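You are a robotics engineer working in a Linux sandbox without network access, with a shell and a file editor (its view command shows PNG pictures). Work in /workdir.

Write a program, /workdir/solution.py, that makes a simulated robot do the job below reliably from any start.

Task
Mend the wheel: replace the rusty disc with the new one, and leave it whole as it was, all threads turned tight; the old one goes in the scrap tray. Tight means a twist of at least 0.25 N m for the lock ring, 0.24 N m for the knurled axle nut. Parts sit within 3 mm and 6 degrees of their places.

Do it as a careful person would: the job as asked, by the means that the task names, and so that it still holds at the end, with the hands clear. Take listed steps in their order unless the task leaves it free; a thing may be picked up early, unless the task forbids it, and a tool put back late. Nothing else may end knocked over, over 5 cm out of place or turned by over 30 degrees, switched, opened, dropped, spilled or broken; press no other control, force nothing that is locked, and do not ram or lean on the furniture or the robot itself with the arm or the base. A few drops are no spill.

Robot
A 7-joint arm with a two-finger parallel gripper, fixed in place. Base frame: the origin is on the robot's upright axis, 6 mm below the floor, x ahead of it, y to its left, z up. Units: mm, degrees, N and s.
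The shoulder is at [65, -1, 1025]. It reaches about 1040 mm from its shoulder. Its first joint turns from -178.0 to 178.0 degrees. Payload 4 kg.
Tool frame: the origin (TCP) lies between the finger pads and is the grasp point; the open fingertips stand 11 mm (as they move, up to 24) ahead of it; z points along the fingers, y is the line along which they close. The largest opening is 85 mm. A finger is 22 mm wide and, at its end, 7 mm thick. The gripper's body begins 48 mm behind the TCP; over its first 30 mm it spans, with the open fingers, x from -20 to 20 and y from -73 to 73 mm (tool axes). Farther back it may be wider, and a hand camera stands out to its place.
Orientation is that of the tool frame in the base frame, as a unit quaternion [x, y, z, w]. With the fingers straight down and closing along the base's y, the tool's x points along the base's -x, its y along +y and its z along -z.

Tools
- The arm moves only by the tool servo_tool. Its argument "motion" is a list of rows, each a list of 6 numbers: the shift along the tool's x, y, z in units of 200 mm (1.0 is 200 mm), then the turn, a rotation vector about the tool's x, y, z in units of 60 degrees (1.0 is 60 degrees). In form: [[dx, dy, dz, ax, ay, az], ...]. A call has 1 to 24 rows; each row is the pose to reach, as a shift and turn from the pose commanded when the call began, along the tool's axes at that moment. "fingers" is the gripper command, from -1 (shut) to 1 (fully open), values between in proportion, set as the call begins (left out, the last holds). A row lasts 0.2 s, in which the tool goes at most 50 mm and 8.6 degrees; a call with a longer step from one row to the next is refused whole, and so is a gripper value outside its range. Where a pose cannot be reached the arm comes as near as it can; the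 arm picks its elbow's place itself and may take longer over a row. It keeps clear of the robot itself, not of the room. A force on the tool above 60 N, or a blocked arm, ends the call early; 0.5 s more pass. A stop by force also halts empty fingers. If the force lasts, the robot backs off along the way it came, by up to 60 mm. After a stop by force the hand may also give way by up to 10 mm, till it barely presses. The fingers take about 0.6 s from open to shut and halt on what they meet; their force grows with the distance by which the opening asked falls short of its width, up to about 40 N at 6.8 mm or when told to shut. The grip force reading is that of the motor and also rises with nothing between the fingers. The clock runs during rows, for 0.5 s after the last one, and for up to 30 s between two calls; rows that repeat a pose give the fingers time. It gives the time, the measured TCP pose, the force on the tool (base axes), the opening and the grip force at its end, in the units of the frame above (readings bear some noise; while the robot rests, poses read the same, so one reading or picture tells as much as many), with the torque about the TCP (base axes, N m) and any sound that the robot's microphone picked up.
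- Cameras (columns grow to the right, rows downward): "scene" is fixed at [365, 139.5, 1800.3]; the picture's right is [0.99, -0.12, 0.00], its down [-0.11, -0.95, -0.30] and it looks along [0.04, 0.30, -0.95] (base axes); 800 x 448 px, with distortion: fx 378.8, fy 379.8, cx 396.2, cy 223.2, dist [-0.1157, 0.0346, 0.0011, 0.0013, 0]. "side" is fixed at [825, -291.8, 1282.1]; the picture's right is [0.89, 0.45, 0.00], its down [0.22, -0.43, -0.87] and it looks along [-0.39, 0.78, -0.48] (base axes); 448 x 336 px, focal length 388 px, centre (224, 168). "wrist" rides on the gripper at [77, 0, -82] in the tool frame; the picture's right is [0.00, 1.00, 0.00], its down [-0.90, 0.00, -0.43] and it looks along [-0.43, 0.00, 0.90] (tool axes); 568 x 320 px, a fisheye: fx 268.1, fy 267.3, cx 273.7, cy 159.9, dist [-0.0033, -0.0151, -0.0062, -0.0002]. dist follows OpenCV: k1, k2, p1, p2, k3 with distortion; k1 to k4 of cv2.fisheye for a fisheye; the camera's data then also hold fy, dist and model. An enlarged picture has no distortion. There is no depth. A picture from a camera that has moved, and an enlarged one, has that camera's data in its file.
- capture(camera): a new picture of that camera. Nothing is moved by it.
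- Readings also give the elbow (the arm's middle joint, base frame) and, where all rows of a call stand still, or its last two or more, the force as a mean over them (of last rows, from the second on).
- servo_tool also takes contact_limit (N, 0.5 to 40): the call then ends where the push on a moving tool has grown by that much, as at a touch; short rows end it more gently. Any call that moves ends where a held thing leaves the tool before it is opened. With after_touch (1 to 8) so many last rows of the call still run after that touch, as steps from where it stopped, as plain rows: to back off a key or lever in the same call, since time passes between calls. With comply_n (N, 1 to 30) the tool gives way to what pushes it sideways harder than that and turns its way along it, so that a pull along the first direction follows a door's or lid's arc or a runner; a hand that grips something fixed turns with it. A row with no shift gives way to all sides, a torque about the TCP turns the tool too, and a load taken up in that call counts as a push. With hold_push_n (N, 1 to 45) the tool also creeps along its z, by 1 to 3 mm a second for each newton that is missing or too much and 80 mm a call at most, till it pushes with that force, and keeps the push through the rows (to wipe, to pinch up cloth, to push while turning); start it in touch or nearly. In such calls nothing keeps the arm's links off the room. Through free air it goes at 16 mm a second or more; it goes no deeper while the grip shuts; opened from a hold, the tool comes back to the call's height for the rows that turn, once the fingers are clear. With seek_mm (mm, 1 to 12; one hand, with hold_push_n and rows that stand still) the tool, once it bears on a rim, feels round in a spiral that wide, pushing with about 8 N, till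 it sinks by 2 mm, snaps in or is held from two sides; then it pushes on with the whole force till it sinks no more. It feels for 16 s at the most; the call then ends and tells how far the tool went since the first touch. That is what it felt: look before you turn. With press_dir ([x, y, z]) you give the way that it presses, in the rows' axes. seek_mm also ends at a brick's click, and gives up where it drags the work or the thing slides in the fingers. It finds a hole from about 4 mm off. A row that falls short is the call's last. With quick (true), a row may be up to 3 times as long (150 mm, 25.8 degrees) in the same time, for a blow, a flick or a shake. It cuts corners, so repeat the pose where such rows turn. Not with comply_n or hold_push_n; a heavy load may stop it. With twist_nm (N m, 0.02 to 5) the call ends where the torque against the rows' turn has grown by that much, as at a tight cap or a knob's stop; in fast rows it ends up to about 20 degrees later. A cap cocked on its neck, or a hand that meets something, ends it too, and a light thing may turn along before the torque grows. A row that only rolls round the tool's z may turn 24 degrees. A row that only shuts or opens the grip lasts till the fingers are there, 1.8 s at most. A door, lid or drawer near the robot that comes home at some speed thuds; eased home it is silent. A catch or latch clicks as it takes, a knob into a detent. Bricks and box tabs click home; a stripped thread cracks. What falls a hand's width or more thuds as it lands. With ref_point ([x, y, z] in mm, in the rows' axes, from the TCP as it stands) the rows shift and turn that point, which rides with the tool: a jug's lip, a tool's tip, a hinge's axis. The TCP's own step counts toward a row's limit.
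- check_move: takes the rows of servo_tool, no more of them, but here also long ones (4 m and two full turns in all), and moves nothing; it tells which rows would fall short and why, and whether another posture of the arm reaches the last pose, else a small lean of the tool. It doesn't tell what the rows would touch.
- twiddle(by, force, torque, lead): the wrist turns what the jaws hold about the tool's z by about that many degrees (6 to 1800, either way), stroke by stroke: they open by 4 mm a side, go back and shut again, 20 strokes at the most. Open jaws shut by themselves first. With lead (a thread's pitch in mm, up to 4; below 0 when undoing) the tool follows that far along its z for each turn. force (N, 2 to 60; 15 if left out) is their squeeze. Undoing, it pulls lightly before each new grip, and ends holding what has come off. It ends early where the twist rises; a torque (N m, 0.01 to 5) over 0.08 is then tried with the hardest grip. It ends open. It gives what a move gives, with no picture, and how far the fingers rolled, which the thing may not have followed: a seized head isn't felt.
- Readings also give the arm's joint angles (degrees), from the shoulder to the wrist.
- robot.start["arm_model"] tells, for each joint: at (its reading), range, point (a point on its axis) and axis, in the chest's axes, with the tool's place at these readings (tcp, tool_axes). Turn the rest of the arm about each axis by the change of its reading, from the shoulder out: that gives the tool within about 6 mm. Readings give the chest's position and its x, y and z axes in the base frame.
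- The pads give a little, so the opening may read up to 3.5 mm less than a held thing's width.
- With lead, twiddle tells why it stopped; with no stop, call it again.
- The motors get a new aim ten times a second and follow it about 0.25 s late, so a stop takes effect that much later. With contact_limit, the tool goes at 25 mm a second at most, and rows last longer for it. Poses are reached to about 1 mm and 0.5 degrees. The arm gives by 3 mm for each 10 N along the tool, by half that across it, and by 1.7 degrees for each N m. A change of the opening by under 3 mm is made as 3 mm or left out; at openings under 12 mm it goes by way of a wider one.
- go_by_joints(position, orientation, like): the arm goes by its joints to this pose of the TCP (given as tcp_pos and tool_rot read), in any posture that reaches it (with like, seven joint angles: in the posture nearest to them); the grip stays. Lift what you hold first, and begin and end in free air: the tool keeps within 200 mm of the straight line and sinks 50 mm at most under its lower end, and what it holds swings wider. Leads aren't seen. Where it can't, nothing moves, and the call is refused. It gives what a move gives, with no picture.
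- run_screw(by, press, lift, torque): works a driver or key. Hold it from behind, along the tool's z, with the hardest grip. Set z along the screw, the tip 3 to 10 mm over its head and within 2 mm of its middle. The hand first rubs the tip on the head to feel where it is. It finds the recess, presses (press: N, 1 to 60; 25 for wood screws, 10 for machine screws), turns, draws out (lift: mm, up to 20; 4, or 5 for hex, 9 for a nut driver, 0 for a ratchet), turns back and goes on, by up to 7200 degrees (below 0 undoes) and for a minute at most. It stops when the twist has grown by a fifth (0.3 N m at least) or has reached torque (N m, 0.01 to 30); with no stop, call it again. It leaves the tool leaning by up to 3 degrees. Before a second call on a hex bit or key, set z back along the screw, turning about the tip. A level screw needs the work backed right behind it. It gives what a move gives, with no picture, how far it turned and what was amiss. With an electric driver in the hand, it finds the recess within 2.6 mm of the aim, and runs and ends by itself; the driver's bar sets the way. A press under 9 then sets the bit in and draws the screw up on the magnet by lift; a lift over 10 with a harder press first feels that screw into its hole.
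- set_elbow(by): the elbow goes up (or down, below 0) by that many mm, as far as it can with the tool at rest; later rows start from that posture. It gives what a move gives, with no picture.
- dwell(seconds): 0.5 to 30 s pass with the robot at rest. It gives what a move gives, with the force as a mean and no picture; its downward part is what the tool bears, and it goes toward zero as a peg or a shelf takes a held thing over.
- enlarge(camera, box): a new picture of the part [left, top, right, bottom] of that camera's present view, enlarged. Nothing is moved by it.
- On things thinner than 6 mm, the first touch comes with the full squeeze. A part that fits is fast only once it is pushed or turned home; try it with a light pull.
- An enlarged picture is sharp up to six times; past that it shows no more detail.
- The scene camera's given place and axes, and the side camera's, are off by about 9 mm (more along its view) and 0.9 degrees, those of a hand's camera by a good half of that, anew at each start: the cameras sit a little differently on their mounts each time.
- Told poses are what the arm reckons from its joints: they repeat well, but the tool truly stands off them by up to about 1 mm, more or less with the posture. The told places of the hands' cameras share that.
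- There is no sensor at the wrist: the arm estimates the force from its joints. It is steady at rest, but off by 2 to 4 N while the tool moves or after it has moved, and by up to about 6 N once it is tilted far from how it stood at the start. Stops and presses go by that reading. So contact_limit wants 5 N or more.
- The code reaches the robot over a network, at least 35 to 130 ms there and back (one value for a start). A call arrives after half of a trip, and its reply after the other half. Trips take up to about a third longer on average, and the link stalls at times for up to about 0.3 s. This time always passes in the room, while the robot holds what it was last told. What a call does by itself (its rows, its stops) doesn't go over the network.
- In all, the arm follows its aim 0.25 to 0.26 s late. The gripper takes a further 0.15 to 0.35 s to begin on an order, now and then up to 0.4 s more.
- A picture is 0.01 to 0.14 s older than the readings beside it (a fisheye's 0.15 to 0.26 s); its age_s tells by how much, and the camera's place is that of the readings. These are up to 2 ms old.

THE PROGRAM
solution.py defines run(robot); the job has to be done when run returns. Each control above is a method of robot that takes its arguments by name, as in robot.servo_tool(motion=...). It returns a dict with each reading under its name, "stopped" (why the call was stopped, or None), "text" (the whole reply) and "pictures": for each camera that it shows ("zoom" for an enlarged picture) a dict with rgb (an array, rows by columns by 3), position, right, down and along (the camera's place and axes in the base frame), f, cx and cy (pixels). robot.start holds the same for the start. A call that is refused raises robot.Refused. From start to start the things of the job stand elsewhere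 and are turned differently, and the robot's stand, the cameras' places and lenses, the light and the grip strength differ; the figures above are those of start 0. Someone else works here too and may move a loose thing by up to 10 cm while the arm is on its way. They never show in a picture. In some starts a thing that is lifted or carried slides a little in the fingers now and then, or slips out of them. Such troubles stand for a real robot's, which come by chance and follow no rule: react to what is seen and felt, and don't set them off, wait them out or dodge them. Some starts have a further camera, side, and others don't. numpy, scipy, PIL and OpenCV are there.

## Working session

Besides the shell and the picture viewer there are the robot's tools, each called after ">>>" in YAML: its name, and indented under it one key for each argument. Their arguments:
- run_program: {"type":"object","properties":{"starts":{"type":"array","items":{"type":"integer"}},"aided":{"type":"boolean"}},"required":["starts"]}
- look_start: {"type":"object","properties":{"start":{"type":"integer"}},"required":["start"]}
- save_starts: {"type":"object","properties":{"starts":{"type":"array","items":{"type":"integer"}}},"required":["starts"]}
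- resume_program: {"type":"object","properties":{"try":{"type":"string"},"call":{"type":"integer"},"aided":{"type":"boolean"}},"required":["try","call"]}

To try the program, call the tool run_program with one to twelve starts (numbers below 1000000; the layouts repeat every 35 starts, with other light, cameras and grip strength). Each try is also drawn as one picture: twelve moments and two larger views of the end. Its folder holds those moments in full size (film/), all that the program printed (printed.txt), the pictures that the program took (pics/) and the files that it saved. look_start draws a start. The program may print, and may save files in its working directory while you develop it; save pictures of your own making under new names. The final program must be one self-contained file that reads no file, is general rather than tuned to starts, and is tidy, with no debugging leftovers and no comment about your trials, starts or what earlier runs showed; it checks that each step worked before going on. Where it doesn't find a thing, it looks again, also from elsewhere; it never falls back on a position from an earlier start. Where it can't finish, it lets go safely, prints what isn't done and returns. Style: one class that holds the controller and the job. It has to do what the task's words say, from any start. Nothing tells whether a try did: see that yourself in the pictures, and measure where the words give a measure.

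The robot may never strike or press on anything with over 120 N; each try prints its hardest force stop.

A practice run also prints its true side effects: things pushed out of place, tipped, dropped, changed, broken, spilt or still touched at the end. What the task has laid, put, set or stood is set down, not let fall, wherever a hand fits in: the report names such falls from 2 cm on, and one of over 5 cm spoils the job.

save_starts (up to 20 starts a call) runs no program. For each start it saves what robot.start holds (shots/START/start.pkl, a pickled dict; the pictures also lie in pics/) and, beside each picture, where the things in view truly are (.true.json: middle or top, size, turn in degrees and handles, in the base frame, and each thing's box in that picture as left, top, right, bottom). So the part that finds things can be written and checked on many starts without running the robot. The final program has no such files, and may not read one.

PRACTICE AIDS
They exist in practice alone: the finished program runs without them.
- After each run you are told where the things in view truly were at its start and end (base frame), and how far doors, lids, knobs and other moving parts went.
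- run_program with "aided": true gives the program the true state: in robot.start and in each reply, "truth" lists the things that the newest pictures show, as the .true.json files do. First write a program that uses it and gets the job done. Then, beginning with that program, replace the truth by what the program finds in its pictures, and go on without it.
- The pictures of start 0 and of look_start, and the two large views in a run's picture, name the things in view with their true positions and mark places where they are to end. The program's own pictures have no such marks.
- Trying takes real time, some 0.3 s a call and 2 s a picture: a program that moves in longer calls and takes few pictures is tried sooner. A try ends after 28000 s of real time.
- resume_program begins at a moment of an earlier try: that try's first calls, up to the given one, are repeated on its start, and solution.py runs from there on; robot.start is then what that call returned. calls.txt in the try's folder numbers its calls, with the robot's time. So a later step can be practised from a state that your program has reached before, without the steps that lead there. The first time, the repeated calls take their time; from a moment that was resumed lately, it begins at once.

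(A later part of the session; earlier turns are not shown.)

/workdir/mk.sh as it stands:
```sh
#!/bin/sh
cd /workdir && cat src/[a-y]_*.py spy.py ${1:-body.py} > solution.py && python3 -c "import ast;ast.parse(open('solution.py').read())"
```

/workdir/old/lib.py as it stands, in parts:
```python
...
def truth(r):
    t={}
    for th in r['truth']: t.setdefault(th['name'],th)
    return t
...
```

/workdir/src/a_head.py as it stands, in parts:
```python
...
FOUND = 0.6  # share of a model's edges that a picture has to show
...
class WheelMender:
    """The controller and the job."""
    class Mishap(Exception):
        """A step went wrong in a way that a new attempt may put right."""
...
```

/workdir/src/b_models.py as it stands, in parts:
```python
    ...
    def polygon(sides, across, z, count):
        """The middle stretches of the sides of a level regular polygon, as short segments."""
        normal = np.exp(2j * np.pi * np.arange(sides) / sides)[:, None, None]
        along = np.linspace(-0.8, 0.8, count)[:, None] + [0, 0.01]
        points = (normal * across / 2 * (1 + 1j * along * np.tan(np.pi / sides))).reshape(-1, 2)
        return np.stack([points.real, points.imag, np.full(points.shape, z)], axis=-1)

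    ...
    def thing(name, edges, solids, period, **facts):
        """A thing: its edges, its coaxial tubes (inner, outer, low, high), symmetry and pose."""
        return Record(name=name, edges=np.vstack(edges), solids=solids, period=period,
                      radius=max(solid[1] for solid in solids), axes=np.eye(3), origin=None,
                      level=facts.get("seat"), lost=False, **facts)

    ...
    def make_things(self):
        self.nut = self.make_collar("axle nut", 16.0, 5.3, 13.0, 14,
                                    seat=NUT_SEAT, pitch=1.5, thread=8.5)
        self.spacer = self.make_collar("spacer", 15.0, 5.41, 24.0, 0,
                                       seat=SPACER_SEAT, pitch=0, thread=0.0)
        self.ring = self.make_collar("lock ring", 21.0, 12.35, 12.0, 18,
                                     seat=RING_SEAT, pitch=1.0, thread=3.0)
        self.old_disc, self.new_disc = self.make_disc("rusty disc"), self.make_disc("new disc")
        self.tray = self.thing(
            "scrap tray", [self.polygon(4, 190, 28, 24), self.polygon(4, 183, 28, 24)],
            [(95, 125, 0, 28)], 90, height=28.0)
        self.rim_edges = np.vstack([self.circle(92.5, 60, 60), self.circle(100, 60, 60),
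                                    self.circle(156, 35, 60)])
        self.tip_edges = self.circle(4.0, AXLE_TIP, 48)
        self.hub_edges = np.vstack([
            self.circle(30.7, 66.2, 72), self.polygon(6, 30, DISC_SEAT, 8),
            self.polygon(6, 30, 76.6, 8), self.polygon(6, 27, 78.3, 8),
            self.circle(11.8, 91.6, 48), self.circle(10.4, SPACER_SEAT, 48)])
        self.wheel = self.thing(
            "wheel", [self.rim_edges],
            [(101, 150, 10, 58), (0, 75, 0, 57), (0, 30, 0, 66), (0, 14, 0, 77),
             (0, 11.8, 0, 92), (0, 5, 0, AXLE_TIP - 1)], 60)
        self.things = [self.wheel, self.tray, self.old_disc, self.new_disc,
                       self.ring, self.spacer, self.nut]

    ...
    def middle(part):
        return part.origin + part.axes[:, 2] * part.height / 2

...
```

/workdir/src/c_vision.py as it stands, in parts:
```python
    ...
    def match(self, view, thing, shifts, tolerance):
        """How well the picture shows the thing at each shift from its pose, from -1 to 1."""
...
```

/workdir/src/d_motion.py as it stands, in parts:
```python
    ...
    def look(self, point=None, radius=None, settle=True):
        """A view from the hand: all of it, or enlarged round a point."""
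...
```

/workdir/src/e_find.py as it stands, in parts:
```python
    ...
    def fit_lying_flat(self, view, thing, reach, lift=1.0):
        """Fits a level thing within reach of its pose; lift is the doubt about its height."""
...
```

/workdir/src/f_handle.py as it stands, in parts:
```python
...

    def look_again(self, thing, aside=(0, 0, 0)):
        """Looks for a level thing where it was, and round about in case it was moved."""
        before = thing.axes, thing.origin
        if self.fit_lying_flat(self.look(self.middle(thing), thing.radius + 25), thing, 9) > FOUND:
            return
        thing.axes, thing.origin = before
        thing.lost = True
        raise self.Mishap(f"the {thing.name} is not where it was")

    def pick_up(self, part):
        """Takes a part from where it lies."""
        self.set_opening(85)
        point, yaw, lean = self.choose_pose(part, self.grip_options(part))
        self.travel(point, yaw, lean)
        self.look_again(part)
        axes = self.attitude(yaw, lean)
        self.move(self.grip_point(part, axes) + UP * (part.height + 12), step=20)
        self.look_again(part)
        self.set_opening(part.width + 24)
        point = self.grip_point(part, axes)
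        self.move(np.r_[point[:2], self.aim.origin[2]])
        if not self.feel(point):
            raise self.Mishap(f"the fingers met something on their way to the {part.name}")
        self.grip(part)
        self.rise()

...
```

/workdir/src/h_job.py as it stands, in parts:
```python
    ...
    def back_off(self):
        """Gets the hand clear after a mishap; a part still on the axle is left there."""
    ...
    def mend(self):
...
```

View /workdir/pics/a.png

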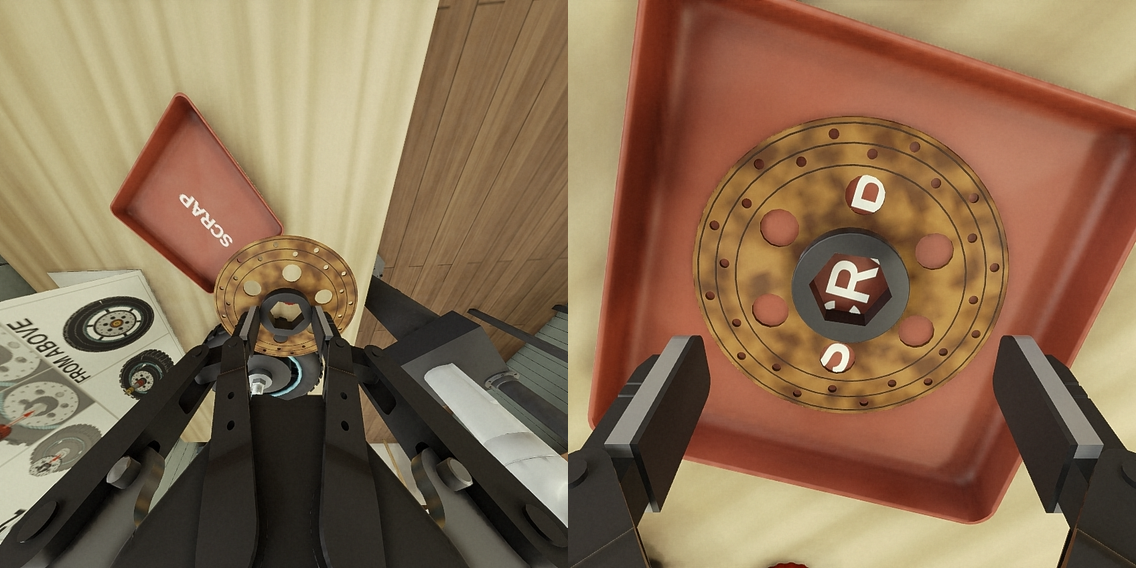

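```bash
cd /workdir; cat > ed.py <<'E'
def sub(f,a,b):
    f='/workdir/src/'+f; s=open(f).read(); assert s.count(a)==1,(f,a,s.count(a)); open(f,'w').write(s.replace(a,b))
def swap(f,start,end,new):
    f='/workdir/src/'+f; s=open(f).read(); a=s.index(start); b=s.index(end,a+1) if end else len(s); open(f,'w').write(s[:a]+new+s[b:])
E
python3 - <<'E'
from ed import *
sub('b_models.py','''        self.tray = self.thing(
            "scrap tray", [self.polygon(4, 190, 28, 24), self.polygon(4, 183, 28, 24)],
            [(95, 125, 0, 28)], 90, height=28.0)''','''        self.tray = self.thing("scrap tray", [self.polygon(4, 184.5, 28, 30)],
                               [(95, 125, 0, 27)], 90, height=28.0)''')
swap('f_handle.py','    def look_again','    def pick_up','''    def look_again(self, thing):
        """Looks for a level thing where it was, and round about in case it was moved."""
        before = thing.axes, thing.origin
        view = self.look() if thing is self.tray else self.look(self.middle(thing), thing.radius + 25)
        found = self.fit_lying_flat(view, thing, 9)
        print("== again", thing.name, round(found, 2), thing.origin - before[1], thing.origin[2] - self.wheel.origin[2])
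        if found > FOUND:
            return
        thing.axes, thing.origin = before
        thing.lost = True
        raise self.Mishap(f"the {thing.name} is not where it was")

''')
E
cat > spy.py <<'E'


import pickle, builtins, time as _time
np.set_printoptions(precision=2, suppress=True, linewidth=200)
_log = open('log.txt', 'w')
def print(*a):
    builtins.print(*a, file=_log, flush=True)
    if not str(a[0]).startswith(('  ', '==')): builtins.print(*a, '#%d' % Spy.n)
class Spy:
    n = 0
    def __init__(s, robot):
        s._r = robot; s.start = robot.start; s.Refused = robot.Refused; s.views = []; s.last = None; s.truth = {}
    def __getattr__(s, name):
        f = getattr(s._r, name)
        def call(**kw):
            r = f(**kw); Spy.n += 1
            for th in r.get('truth', []) or []:
                if 'centre' in th or th['name'] not in s.truth:
                    old = s.truth.get(th['name'], {})
                    if 'centre' in old and np.linalg.norm(np.subtract(old['centre'], th['centre'])) > 1.5: print('    truth', th['name'], th['centre'], th['yaw'], th['tilt'])
                    s.truth[th['name']] = th
            if 'tcp_pos' in r:
                s.last = {k: v for k, v in r.items() if k not in ('pictures', 'truth')}
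                if name != 'dwell':
                    R = Rotation.from_quat(r['tool_rot']).as_matrix()
                    o = {k[:7]: (round(v, 2) if isinstance(v, float) else v) for k, v in kw.items() if k not in ('motion', 'position', 'orientation', 'like')}
                    print('  #%d %.0fs' % (s.n, r['time']), r['tcp_pos'], 'y%.1f' % (np.degrees(np.arctan2(R[1, 1], R[0, 1])) + 90), np.degrees(R[:2, 2]).round(1), 'F', r['wrist_force'], 'Tz', r['wrist_torque'][2], 'g', r['grip_width'], r['grip_force'], o if o else '')
                std = ('time', 'tcp_pos', 'tool_rot', 'wrist_force', 'wrist_torque', 'grip_width', 'grip_force', 'joint angles', 'elbow', 'chest', 'joints allow', 'mean force', 'stops so far', 'truth')
                for l in r['text'].split('\n'):
                    if not l.startswith(std): print('      |', l[:300].split('; the commanded pose')[0])
            for cam, p in (r.get('pictures') or {}).items():
                print('  #%d picture %d %s' % (s.n, len(s.views), cam))
                s.views.append((cam, {k: v for k, v in p.items() if k != 'rgb'}, s.last, r.get('truth')))
            return r
        return call
E
cat > body.py <<'E'

def run(robot):
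    import traceback
    spy = Spy(robot); m = WheelMender(spy)
    try:
        m.mend(); print('DONE')
    except Exception as e:
        print('  ' + traceback.format_exc()); print('FAILED', e)
        try:
            for k in range(2):
                spy.dwell(seconds=1); spy.capture(camera='scene'); spy.capture(camera='wrist')
            m.back_off()
        except Exception as e: print(e)
    print('  cpu', _time.process_time(), 'cal', m.camera_error)
    pickle.dump((m.camera_error, [(t.axes, t.origin) for t in m.things]), open('state.pkl', 'wb'))
    pickle.dump(spy.views, open('views.pkl', 'wb'))
    for t in spy.truth.values(): print('  ', t)
E
./mk.sh; grep -A14 "== depth lock ring" runs/016_start6/printed.txt | grep -v picture | cut -c1-170 | head -3;  grep -B1 -A3 "torque grew" runs/016_start6/printed.txt | grep -v picture | cut -c1-150
```

```text
== depth lock ring 83.03875634421217 79.5
  #254 409s [359.3, -467.7, 851.3] y-57.4 tilt [-0.1 -0.2] j7 -13.4 F [0.4, 0.1, 0.6] Tz 0.27 g 56.7 0.1 {'fingers': 0.32}
  #255 410s [359.4, -467.9, 852.7] y-57.4 tilt [-0.  -0.3] j7 -13.4 F [-0.3, 0.0, 1.3] Tz 0.2 g 56.7 0.0 
  #289 471s [359.6, -467.9, 849.6] y9.8 tilt [0. 0.] j7 37.0 F [0.0, -0.7, 0.7] Tz 0.07 g 40.3 46.0 {'twist_nm': 0.35}
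      | stopped in row 23: the torque grew by the amount asked; the commanded pose is now the measured one
  #290 472s [359.5, -467.9, 849.6] y8.9 tilt [0. 0.] j7 36.3 F [-0.3, 0.0, 1.5] Tz 0.09 g 40.3 45.0 {'twist_nm': 0.3}
      | stopped in row 2: the torque grew by the amount asked; the commanded pose is now the measured one
  #291 473s [359.5, -467.8, 849.5] y9.5 tilt [0. 0.] j7 36.8 F [-0.4, 0.1, 0.2] Tz 0.14 g 56.4 0.1 {'fingers': 0.32}
--
  #402 653s [359.5, -467.7, 888.4] y-84.4 tilt [0.1 0.1] j7 -46.2 F [-0.8, 0.2, 0.7] Tz 0.16 g 30.7 46.1 {'twist_nm': 0.35}
      | stopped in row 23: the torque grew by the amount asked; the commanded pose is now the measured one
  #403 654s [359.5, -467.8, 888.4] y-86.6 tilt [0.2 0. ] j7 -48.0 F [-0.7, 0.9, 0.7] Tz 0.19 g 30.7 45.5 {'twist_nm': 0.3}
      | stopped in row 3: the torque grew by the amount asked; the commanded pose is now the measured one
  #404 655s [359.5, -467.8, 888.4] y-86.1 tilt [0.1 0.1] j7 -47.6 F [-0.8, 0.8, 0.7] Tz 0.36 g 45.9 0.0 {'fingers': 0.08}
```

>>> run_program:
  starts: [1,2,3,4,5,7,8,9,10,11,12,13]
  aided: true

```text
start 1: the program ran to its end; ended at 740 s after 440 calls; force stops 0; side effects: none; picture: runs/017_start1/film.png
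truly, at the start (base frame, mm): rear scooter wheel middle [392.0, 536.0, 818.0], turned -29.0 degrees; new disc middle [175.0, 795.0, 753.0], turned -161.0 degrees; axle spacer middle [392.0, 536.0, 851.0], turned -29.0 degrees; lock ring middle [392.0, 536.0, 832.0], turned -176.0 degrees; knurled axle nut middle [392.0, 536.0, 870.0], turned -29.0 degrees; rusty disc middle [392.0, 536.0, 819.0], turned -29.0 degrees; scrap tray top [654.0, 295.0, 750.0], turned -33.0 degrees
truly, at the end (base frame, mm): rear scooter wheel middle [392.0, 536.0, 818.0], turned -29.0 degrees; new disc middle [392.0, 536.0, 819.0], turned 151.0 degrees; axle spacer middle [391.0, 535.0, 851.0], turned -31.0 degrees; lock ring middle [392.0, 536.0, 831.0], turned -49.0 degrees; knurled axle nut middle [392.0, 536.0, 870.0], turned -64.0 degrees; rusty disc middle [655.0, 295.0, 757.0], turned -61.0 degrees; scrap tray top [654.0, 295.0, 750.0], turned -33.0 degrees; leaflet middle [672.0, 760.0, 879.0], turned -28.0 degrees; scrap tray middle [654.0, 295.0, 760.0], turned -33.0 degrees
DONE #440

start 2: the program ran to its end; ended at 737 s after 457 calls; force stops 0; side effects: none; picture: runs/017_start2/film.png
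truly, at the start (base frame, mm): rear scooter wheel middle [468.0, 485.0, 804.0], turned -54.0 degrees; new disc middle [220.0, 653.0, 739.0], turned -10.0 degrees; axle spacer middle [468.0, 485.0, 838.0], turned -54.0 degrees; lock ring middle [468.0, 485.0, 818.0], turned -54.0 degrees; knurled axle nut middle [468.0, 485.0, 857.0], turned 71.0 degrees; rusty disc middle [468.0, 485.0, 806.0], turned -54.0 degrees; scrap tray top [781.0, 201.0, 737.0], turned -42.0 degrees
truly, at the end (base frame, mm): rear scooter wheel middle [467.0, 485.0, 804.0], turned -54.0 degrees; new disc middle [468.0, 485.0, 806.0], turned -54.0 degrees; axle spacer middle [467.0, 484.0, 838.0], turned -51.0 degrees; lock ring middle [467.0, 485.0, 818.0], turned 18.0 degrees; knurled axle nut middle [467.0, 485.0, 856.0], turned 41.0 degrees; rusty disc middle [779.0, 198.0, 743.0], turned -89.0 degrees; scrap tray top [781.0, 201.0, 737.0], turned -42.0 degrees; leaflet middle [735.0, 703.0, 866.0], turned -50.0 degrees
Trying again: the new disc did not go down the axle. #244
DONE #457

start 3: the program ran to its end; ended at 442 s after 276 calls; force stops 0; side effects: disc new is still touched; picture: runs/017_start3/film.png
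truly, at the start (base frame, mm): rear scooter wheel middle [557.0, 264.0, 818.0], turned -67.0 degrees; new disc middle [444.0, 592.0, 752.0], turned 63.0 degrees; axle spacer middle [557.0, 264.0, 851.0], turned -67.0 degrees; lock ring middle [557.0, 264.0, 831.0], turned -67.0 degrees; knurled axle nut middle [557.0, 264.0, 870.0], turned -67.0 degrees; rusty disc middle [557.0, 264.0, 819.0], turned -67.0 degrees; scrap tray top [607.0, -57.0, 750.0], turned -58.0 degrees; scrap tray middle [607.0, -57.0, 760.0], turned -58.0 degrees
truly, at the end (base frame, mm): rear scooter wheel middle [557.0, 264.0, 818.0], turned -67.0 degrees; new disc middle [558.0, 261.0, 910.0], turned -7.0 degrees; axle spacer middle [716.0, 119.0, 758.0], turned -99.0 degrees; lock ring middle [436.0, 445.0, 752.0], turned 80.0 degrees; knurled axle nut middle [541.0, 479.0, 753.0], turned -45.0 degrees; rusty disc middle [603.0, -65.0, 756.0], turned -102.0 degrees; scrap tray top [607.0, -57.0, 750.0], turned -58.0 degrees; leaflet middle [897.0, 275.0, 879.0], turned -65.0 degrees; scrap tray middle [607.0, -57.0, 760.0], turned -58.0 degrees
Trying again: the new disc did not go down the axle. #239
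Trying again: the new disc did not go down the axle. #249
Trying again: the new disc did not go down the axle. #259
FAILED the new disc did not go down the axle #269

start 4: the program ran to its end; ended at 320 s after 201 calls; force stops 0; side effects: none; picture: runs/017_start4/film.png
truly, at the start (base frame, mm): rear scooter wheel middle [495.0, 353.0, 814.0], turned -35.0 degrees; new disc middle [227.0, 513.0, 749.0], turned -126.0 degrees; axle spacer middle [495.0, 353.0, 847.0], turned -35.0 degrees; lock ring middle [495.0, 353.0, 828.0], turned 47.0 degrees; knurled axle nut middle [495.0, 353.0, 869.0], turned -79.0 degrees; rusty disc middle [495.0, 353.0, 815.0], turned -35.0 degrees; scrap tray top [705.0, 72.0, 746.0], turned -54.0 degrees
truly, at the end (base frame, mm): rear scooter wheel middle [495.0, 353.0, 814.0], turned -35.0 degrees; new disc middle [227.0, 513.0, 749.0], turned -126.0 degrees; axle spacer middle [280.0, 388.0, 754.0], turned -88.0 degrees; lock ring middle [357.0, 612.0, 749.0], turned 152.0 degrees; knurled axle nut middle [386.0, 537.0, 749.0], turned 31.0 degrees; rusty disc middle [496.0, 353.0, 815.0], turned -35.0 degrees; scrap tray top [705.0, 72.0, 746.0], turned -54.0 degrees; leaflet middle [740.0, 566.0, 875.0], turned -41.0 degrees; scrap tray middle [705.0, 72.0, 756.0], turned -54.0 degrees
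Trying again: the rusty disc slipped out of the fingers. #192
FAILED lost #194

start 5: the program ran to its end; ended at 691 s after 416 calls; force stops 0; side effects: none; picture: runs/017_start5/film.png
truly, at the start (base frame, mm): rear scooter wheel middle [418.0, 476.0, 815.0], turned -46.0 degrees; new disc middle [182.0, 632.0, 750.0], turned -126.0 degrees; axle spacer middle [418.0, 476.0, 849.0], turned -46.0 degrees; lock ring middle [418.0, 476.0, 829.0], turned -46.0 degrees; knurled axle nut middle [418.0, 476.0, 869.0], turned -3.0 degrees; rusty disc middle [418.0, 476.0, 817.0], turned -46.0 degrees; scrap tray top [663.0, 327.0, 748.0], turned -39.0 degrees
truly, at the end (base frame, mm): rear scooter wheel middle [418.0, 476.0, 815.0], turned -46.0 degrees; new disc middle [418.0, 476.0, 817.0], turned 133.0 degrees; axle spacer middle [418.0, 475.0, 849.0], turned -44.0 degrees; lock ring middle [418.0, 476.0, 829.0], turned 17.0 degrees; knurled axle nut middle [418.0, 476.0, 867.0], turned 11.0 degrees; rusty disc middle [662.0, 324.0, 754.0], turned -70.0 degrees; scrap tray top [663.0, 327.0, 748.0], turned -39.0 degrees; leaflet middle [712.0, 621.0, 876.0], turned -50.0 degrees; scrap tray middle [663.0, 327.0, 758.0], turned -39.0 degrees
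DONE #416

start 7: the program ran to its end; ended at 741 s after 445 calls; force stops 0; side effects: none; picture: runs/017_start7/film.png
truly, at the start (base frame, mm): rear scooter wheel middle [424.0, 406.0, 808.0], turned -47.0 degrees; new disc middle [202.0, 636.0, 742.0], turned 85.0 degrees; axle spacer middle [424.0, 406.0, 841.0], turned -47.0 degrees; lock ring middle [424.0, 406.0, 821.0], turned -47.0 degrees; knurled axle nut middle [424.0, 406.0, 861.0], turned 32.0 degrees; rusty disc middle [424.0, 406.0, 809.0], turned -47.0 degrees; scrap tray top [733.0, 219.0, 740.0], turned -37.0 degrees; scrap tray middle [733.0, 219.0, 750.0], turned -37.0 degrees; leaflet middle [690.0, 594.0, 869.0], turned -38.0 degrees
truly, at the end (base frame, mm): rear scooter wheel middle [424.0, 405.0, 808.0], turned -47.0 degrees; new disc middle [424.0, 406.0, 809.0], turned 13.0 degrees; axle spacer middle [424.0, 405.0, 841.0], turned 164.0 degrees; lock ring middle [424.0, 405.0, 821.0], turned 33.0 degrees; knurled axle nut middle [424.0, 405.0, 860.0], turned 44.0 degrees; rusty disc middle [732.0, 217.0, 746.0], turned -78.0 degrees; scrap tray top [733.0, 219.0, 740.0], turned -37.0 degrees; leaflet middle [690.0, 594.0, 869.0], turned -38.0 degrees; scrap tray middle [733.0, 219.0, 750.0], turned -37.0 degrees
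Trying again: the new disc did not go down the axle. #234
Trying again: the new disc did not go down the axle. #244
DONE #445

start 8: the program ran to its end; ended at 216 s after 137 calls; force stops 0; side effects: none; picture: runs/017_start8/film.png
truly, at the start (base frame, mm): rear scooter wheel middle [506.0, 482.0, 820.0], turned -27.0 degrees; new disc middle [210.0, 646.0, 755.0], turned 49.0 degrees; axle spacer middle [506.0, 482.0, 854.0], turned -27.0 degrees; lock ring middle [506.0, 482.0, 834.0], turned -27.0 degrees; knurled axle nut middle [506.0, 482.0, 875.0], turned 114.0 degrees; rusty disc middle [506.0, 482.0, 822.0], turned -27.0 degrees; scrap tray top [724.0, 232.0, 753.0], turned -20.0 degrees
truly, at the end (base frame, mm): 
Trying again: the spacer slipped out of the fingers. #129
FAILED lost #130

start 9: the program ran to its end; ended at 702 s after 441 calls; force stops 0; side effects: none; picture: runs/017_start9/film.png
truly, at the start (base frame, mm): rear scooter wheel middle [500.0, 396.0, 813.0], turned -65.0 degrees; new disc middle [421.0, 696.0, 748.0], turned 122.0 degrees; axle spacer middle [500.0, 396.0, 847.0], turned -65.0 degrees; lock ring middle [500.0, 396.0, 827.0], turned -64.0 degrees; knurled axle nut middle [500.0, 396.0, 866.0], turned 161.0 degrees; rusty disc middle [500.0, 396.0, 815.0], turned -65.0 degrees; scrap tray top [782.0, 73.0, 746.0], turned -56.0 degrees
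truly, at the end (base frame, mm): rear scooter wheel middle [500.0, 396.0, 813.0], turned -64.0 degrees; new disc middle [500.0, 396.0, 815.0], turned 55.0 degrees; axle spacer middle [500.0, 396.0, 847.0], turned -65.0 degrees; lock ring middle [500.0, 396.0, 827.0], turned -140.0 degrees; knurled axle nut middle [500.0, 396.0, 865.0], turned 160.0 degrees; rusty disc middle [773.0, 88.0, 752.0], turned -101.0 degrees; scrap tray top [782.0, 74.0, 746.0], turned -56.0 degrees; leaflet middle [874.0, 435.0, 874.0], turned -51.0 degrees
Trying again: something is in the way of the rusty disc. #206
DONE #441

start 10: the program ran to its end; ended at 384 s after 233 calls; force stops 0; side effects: none; picture: runs/017_start10/film.png
truly, at the start (base frame, mm): rear scooter wheel middle [567.0, 287.0, 809.0], turned -74.0 degrees; new disc middle [435.0, 555.0, 744.0], turned 129.0 degrees; axle spacer middle [567.0, 287.0, 843.0], turned -74.0 degrees; lock ring middle [567.0, 287.0, 823.0], turned -74.0 degrees; knurled axle nut middle [567.0, 287.0, 862.0], turned -94.0 degrees; rusty disc middle [567.0, 287.0, 811.0], turned -74.0 degrees; scrap tray top [760.0, -36.0, 742.0], turned -73.0 degrees
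truly, at the end (base frame, mm): rear scooter wheel middle [567.0, 287.0, 809.0], turned -74.0 degrees; new disc middle [434.0, 557.0, 744.0], turned 125.0 degrees; axle spacer middle [587.0, 72.0, 750.0], turned -170.0 degrees; lock ring middle [332.0, 472.0, 744.0], turned 45.0 degrees; knurled axle nut middle [392.0, 412.0, 744.0], turned -139.0 degrees; rusty disc middle [758.0, -39.0, 748.0], turned -106.0 degrees; scrap tray top [760.0, -36.0, 742.0], turned -73.0 degrees
Trying again: the new disc slipped out of the fingers. #225
FAILED lost #226

start 11: the program ran to its end; ended at 391 s after 241 calls; force stops 0; side effects: disc new is still touched; picture: runs/017_start11/film.png
truly, at the start (base frame, mm): rear scooter wheel middle [427.0, 445.0, 804.0], turned -61.0 degrees; new disc middle [217.0, 688.0, 738.0], turned 98.0 degrees; axle spacer middle [427.0, 445.0, 837.0], turned -61.0 degrees; lock ring middle [427.0, 445.0, 817.0], turned -61.0 degrees; knurled axle nut middle [427.0, 445.0, 856.0], turned 122.0 degrees; rusty disc middle [427.0, 445.0, 805.0], turned -61.0 degrees; scrap tray top [678.0, 195.0, 736.0], turned -75.0 degrees
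truly, at the end (base frame, mm): rear scooter wheel middle [427.0, 445.0, 804.0], turned -61.0 degrees; new disc middle [336.0, 406.0, 891.0], turned 3.0 degrees; axle spacer middle [482.0, 235.0, 744.0], turned -158.0 degrees; lock ring middle [628.0, 380.0, 738.0], turned -59.0 degrees; knurled axle nut middle [242.0, 555.0, 739.0], turned -138.0 degrees; rusty disc middle [678.0, 194.0, 742.0], turned -94.0 degrees; scrap tray top [678.0, 195.0, 736.0], turned -75.0 degrees; scrap tray middle [678.0, 195.0, 746.0], turned -75.0 degrees; leaflet middle [688.0, 674.0, 865.0], turned -52.0 degrees
Trying again: the new disc could not be made out in the fingers. #226
Trying again: the new disc could not be made out in the fingers. #229
Trying again: the new disc could not be made out in the fingers. #232
FAILED the new disc could not be made out in the fingers #235

start 12: the program ran to its end; ended at 338 s after 212 calls; force stops 0; side effects: disc old is still touched; picture: runs/017_start12/film.png
truly, at the start (base frame, mm): rear scooter wheel middle [402.0, 522.0, 814.0], turned -30.0 degrees; new disc middle [185.0, 701.0, 749.0], turned -149.0 degrees; axle spacer middle [402.0, 522.0, 848.0], turned -30.0 degrees; lock ring middle [402.0, 522.0, 828.0], turned -179.0 degrees; knurled axle nut middle [402.0, 522.0, 869.0], turned -160.0 degrees; rusty disc middle [402.0, 522.0, 816.0], turned -30.0 degrees; scrap tray top [667.0, 347.0, 747.0], turned -27.0 degrees; scrap tray middle [667.0, 347.0, 757.0], turned -27.0 degrees
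truly, at the end (base frame, mm): rear scooter wheel middle [402.0, 522.0, 814.0], turned -30.0 degrees; new disc middle [185.0, 701.0, 749.0], turned -149.0 degrees; axle spacer middle [127.0, 578.0, 755.0], turned -3.0 degrees; lock ring middle [451.0, 312.0, 749.0], turned -46.0 degrees; knurled axle nut middle [186.0, 523.0, 749.0], turned -162.0 degrees; rusty disc middle [614.0, 371.0, 828.0], turned -54.0 degrees; scrap tray top [667.0, 347.0, 747.0], turned -27.0 degrees; scrap tray middle [667.0, 347.0, 757.0], turned -27.0 degrees; leaflet middle [603.0, 759.0, 875.0], turned -35.0 degrees
Trying again: something is in the way of the rusty disc. #187
Trying again: something is in the way of the rusty disc. #193
Trying again: something is in the way of the rusty disc. #199
FAILED something is in the way of the rusty disc #205

start 13: the program ran to its end; ended at 286 s after 180 calls; force stops 0; side effects: none; picture: runs/017_start13/film.png
truly, at the start (base frame, mm): rear scooter wheel middle [576.0, 373.0, 810.0], turned -42.0 degrees; new disc middle [271.0, 636.0, 745.0], turned 98.0 degrees; axle spacer middle [576.0, 373.0, 844.0], turned -42.0 degrees; lock ring middle [576.0, 373.0, 824.0], turned -42.0 degrees; knurled axle nut middle [576.0, 373.0, 865.0], turned -173.0 degrees; rusty disc middle [576.0, 373.0, 812.0], turned -42.0 degrees; scrap tray top [733.0, 80.0, 743.0], turned -66.0 degrees
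truly, at the end (base frame, mm): rear scooter wheel middle [576.0, 373.0, 810.0], turned -42.0 degrees; new disc middle [271.0, 636.0, 745.0], turned 98.0 degrees; axle spacer middle [457.0, 558.0, 751.0], turned 21.0 degrees; lock ring middle [576.0, 373.0, 827.0], turned -158.0 degrees; knurled axle nut middle [401.0, 499.0, 745.0], turned -33.0 degrees; rusty disc middle [576.0, 373.0, 812.0], turned -42.0 degrees; scrap tray top [733.0, 80.0, 743.0], turned -66.0 degrees; leaflet middle [897.0, 525.0, 872.0], turned -60.0 degrees; scrap tray middle [733.0, 80.0, 753.0], turned -66.0 degrees
Trying again: the lock ring slipped out of the fingers. #172
FAILED lost #173
```

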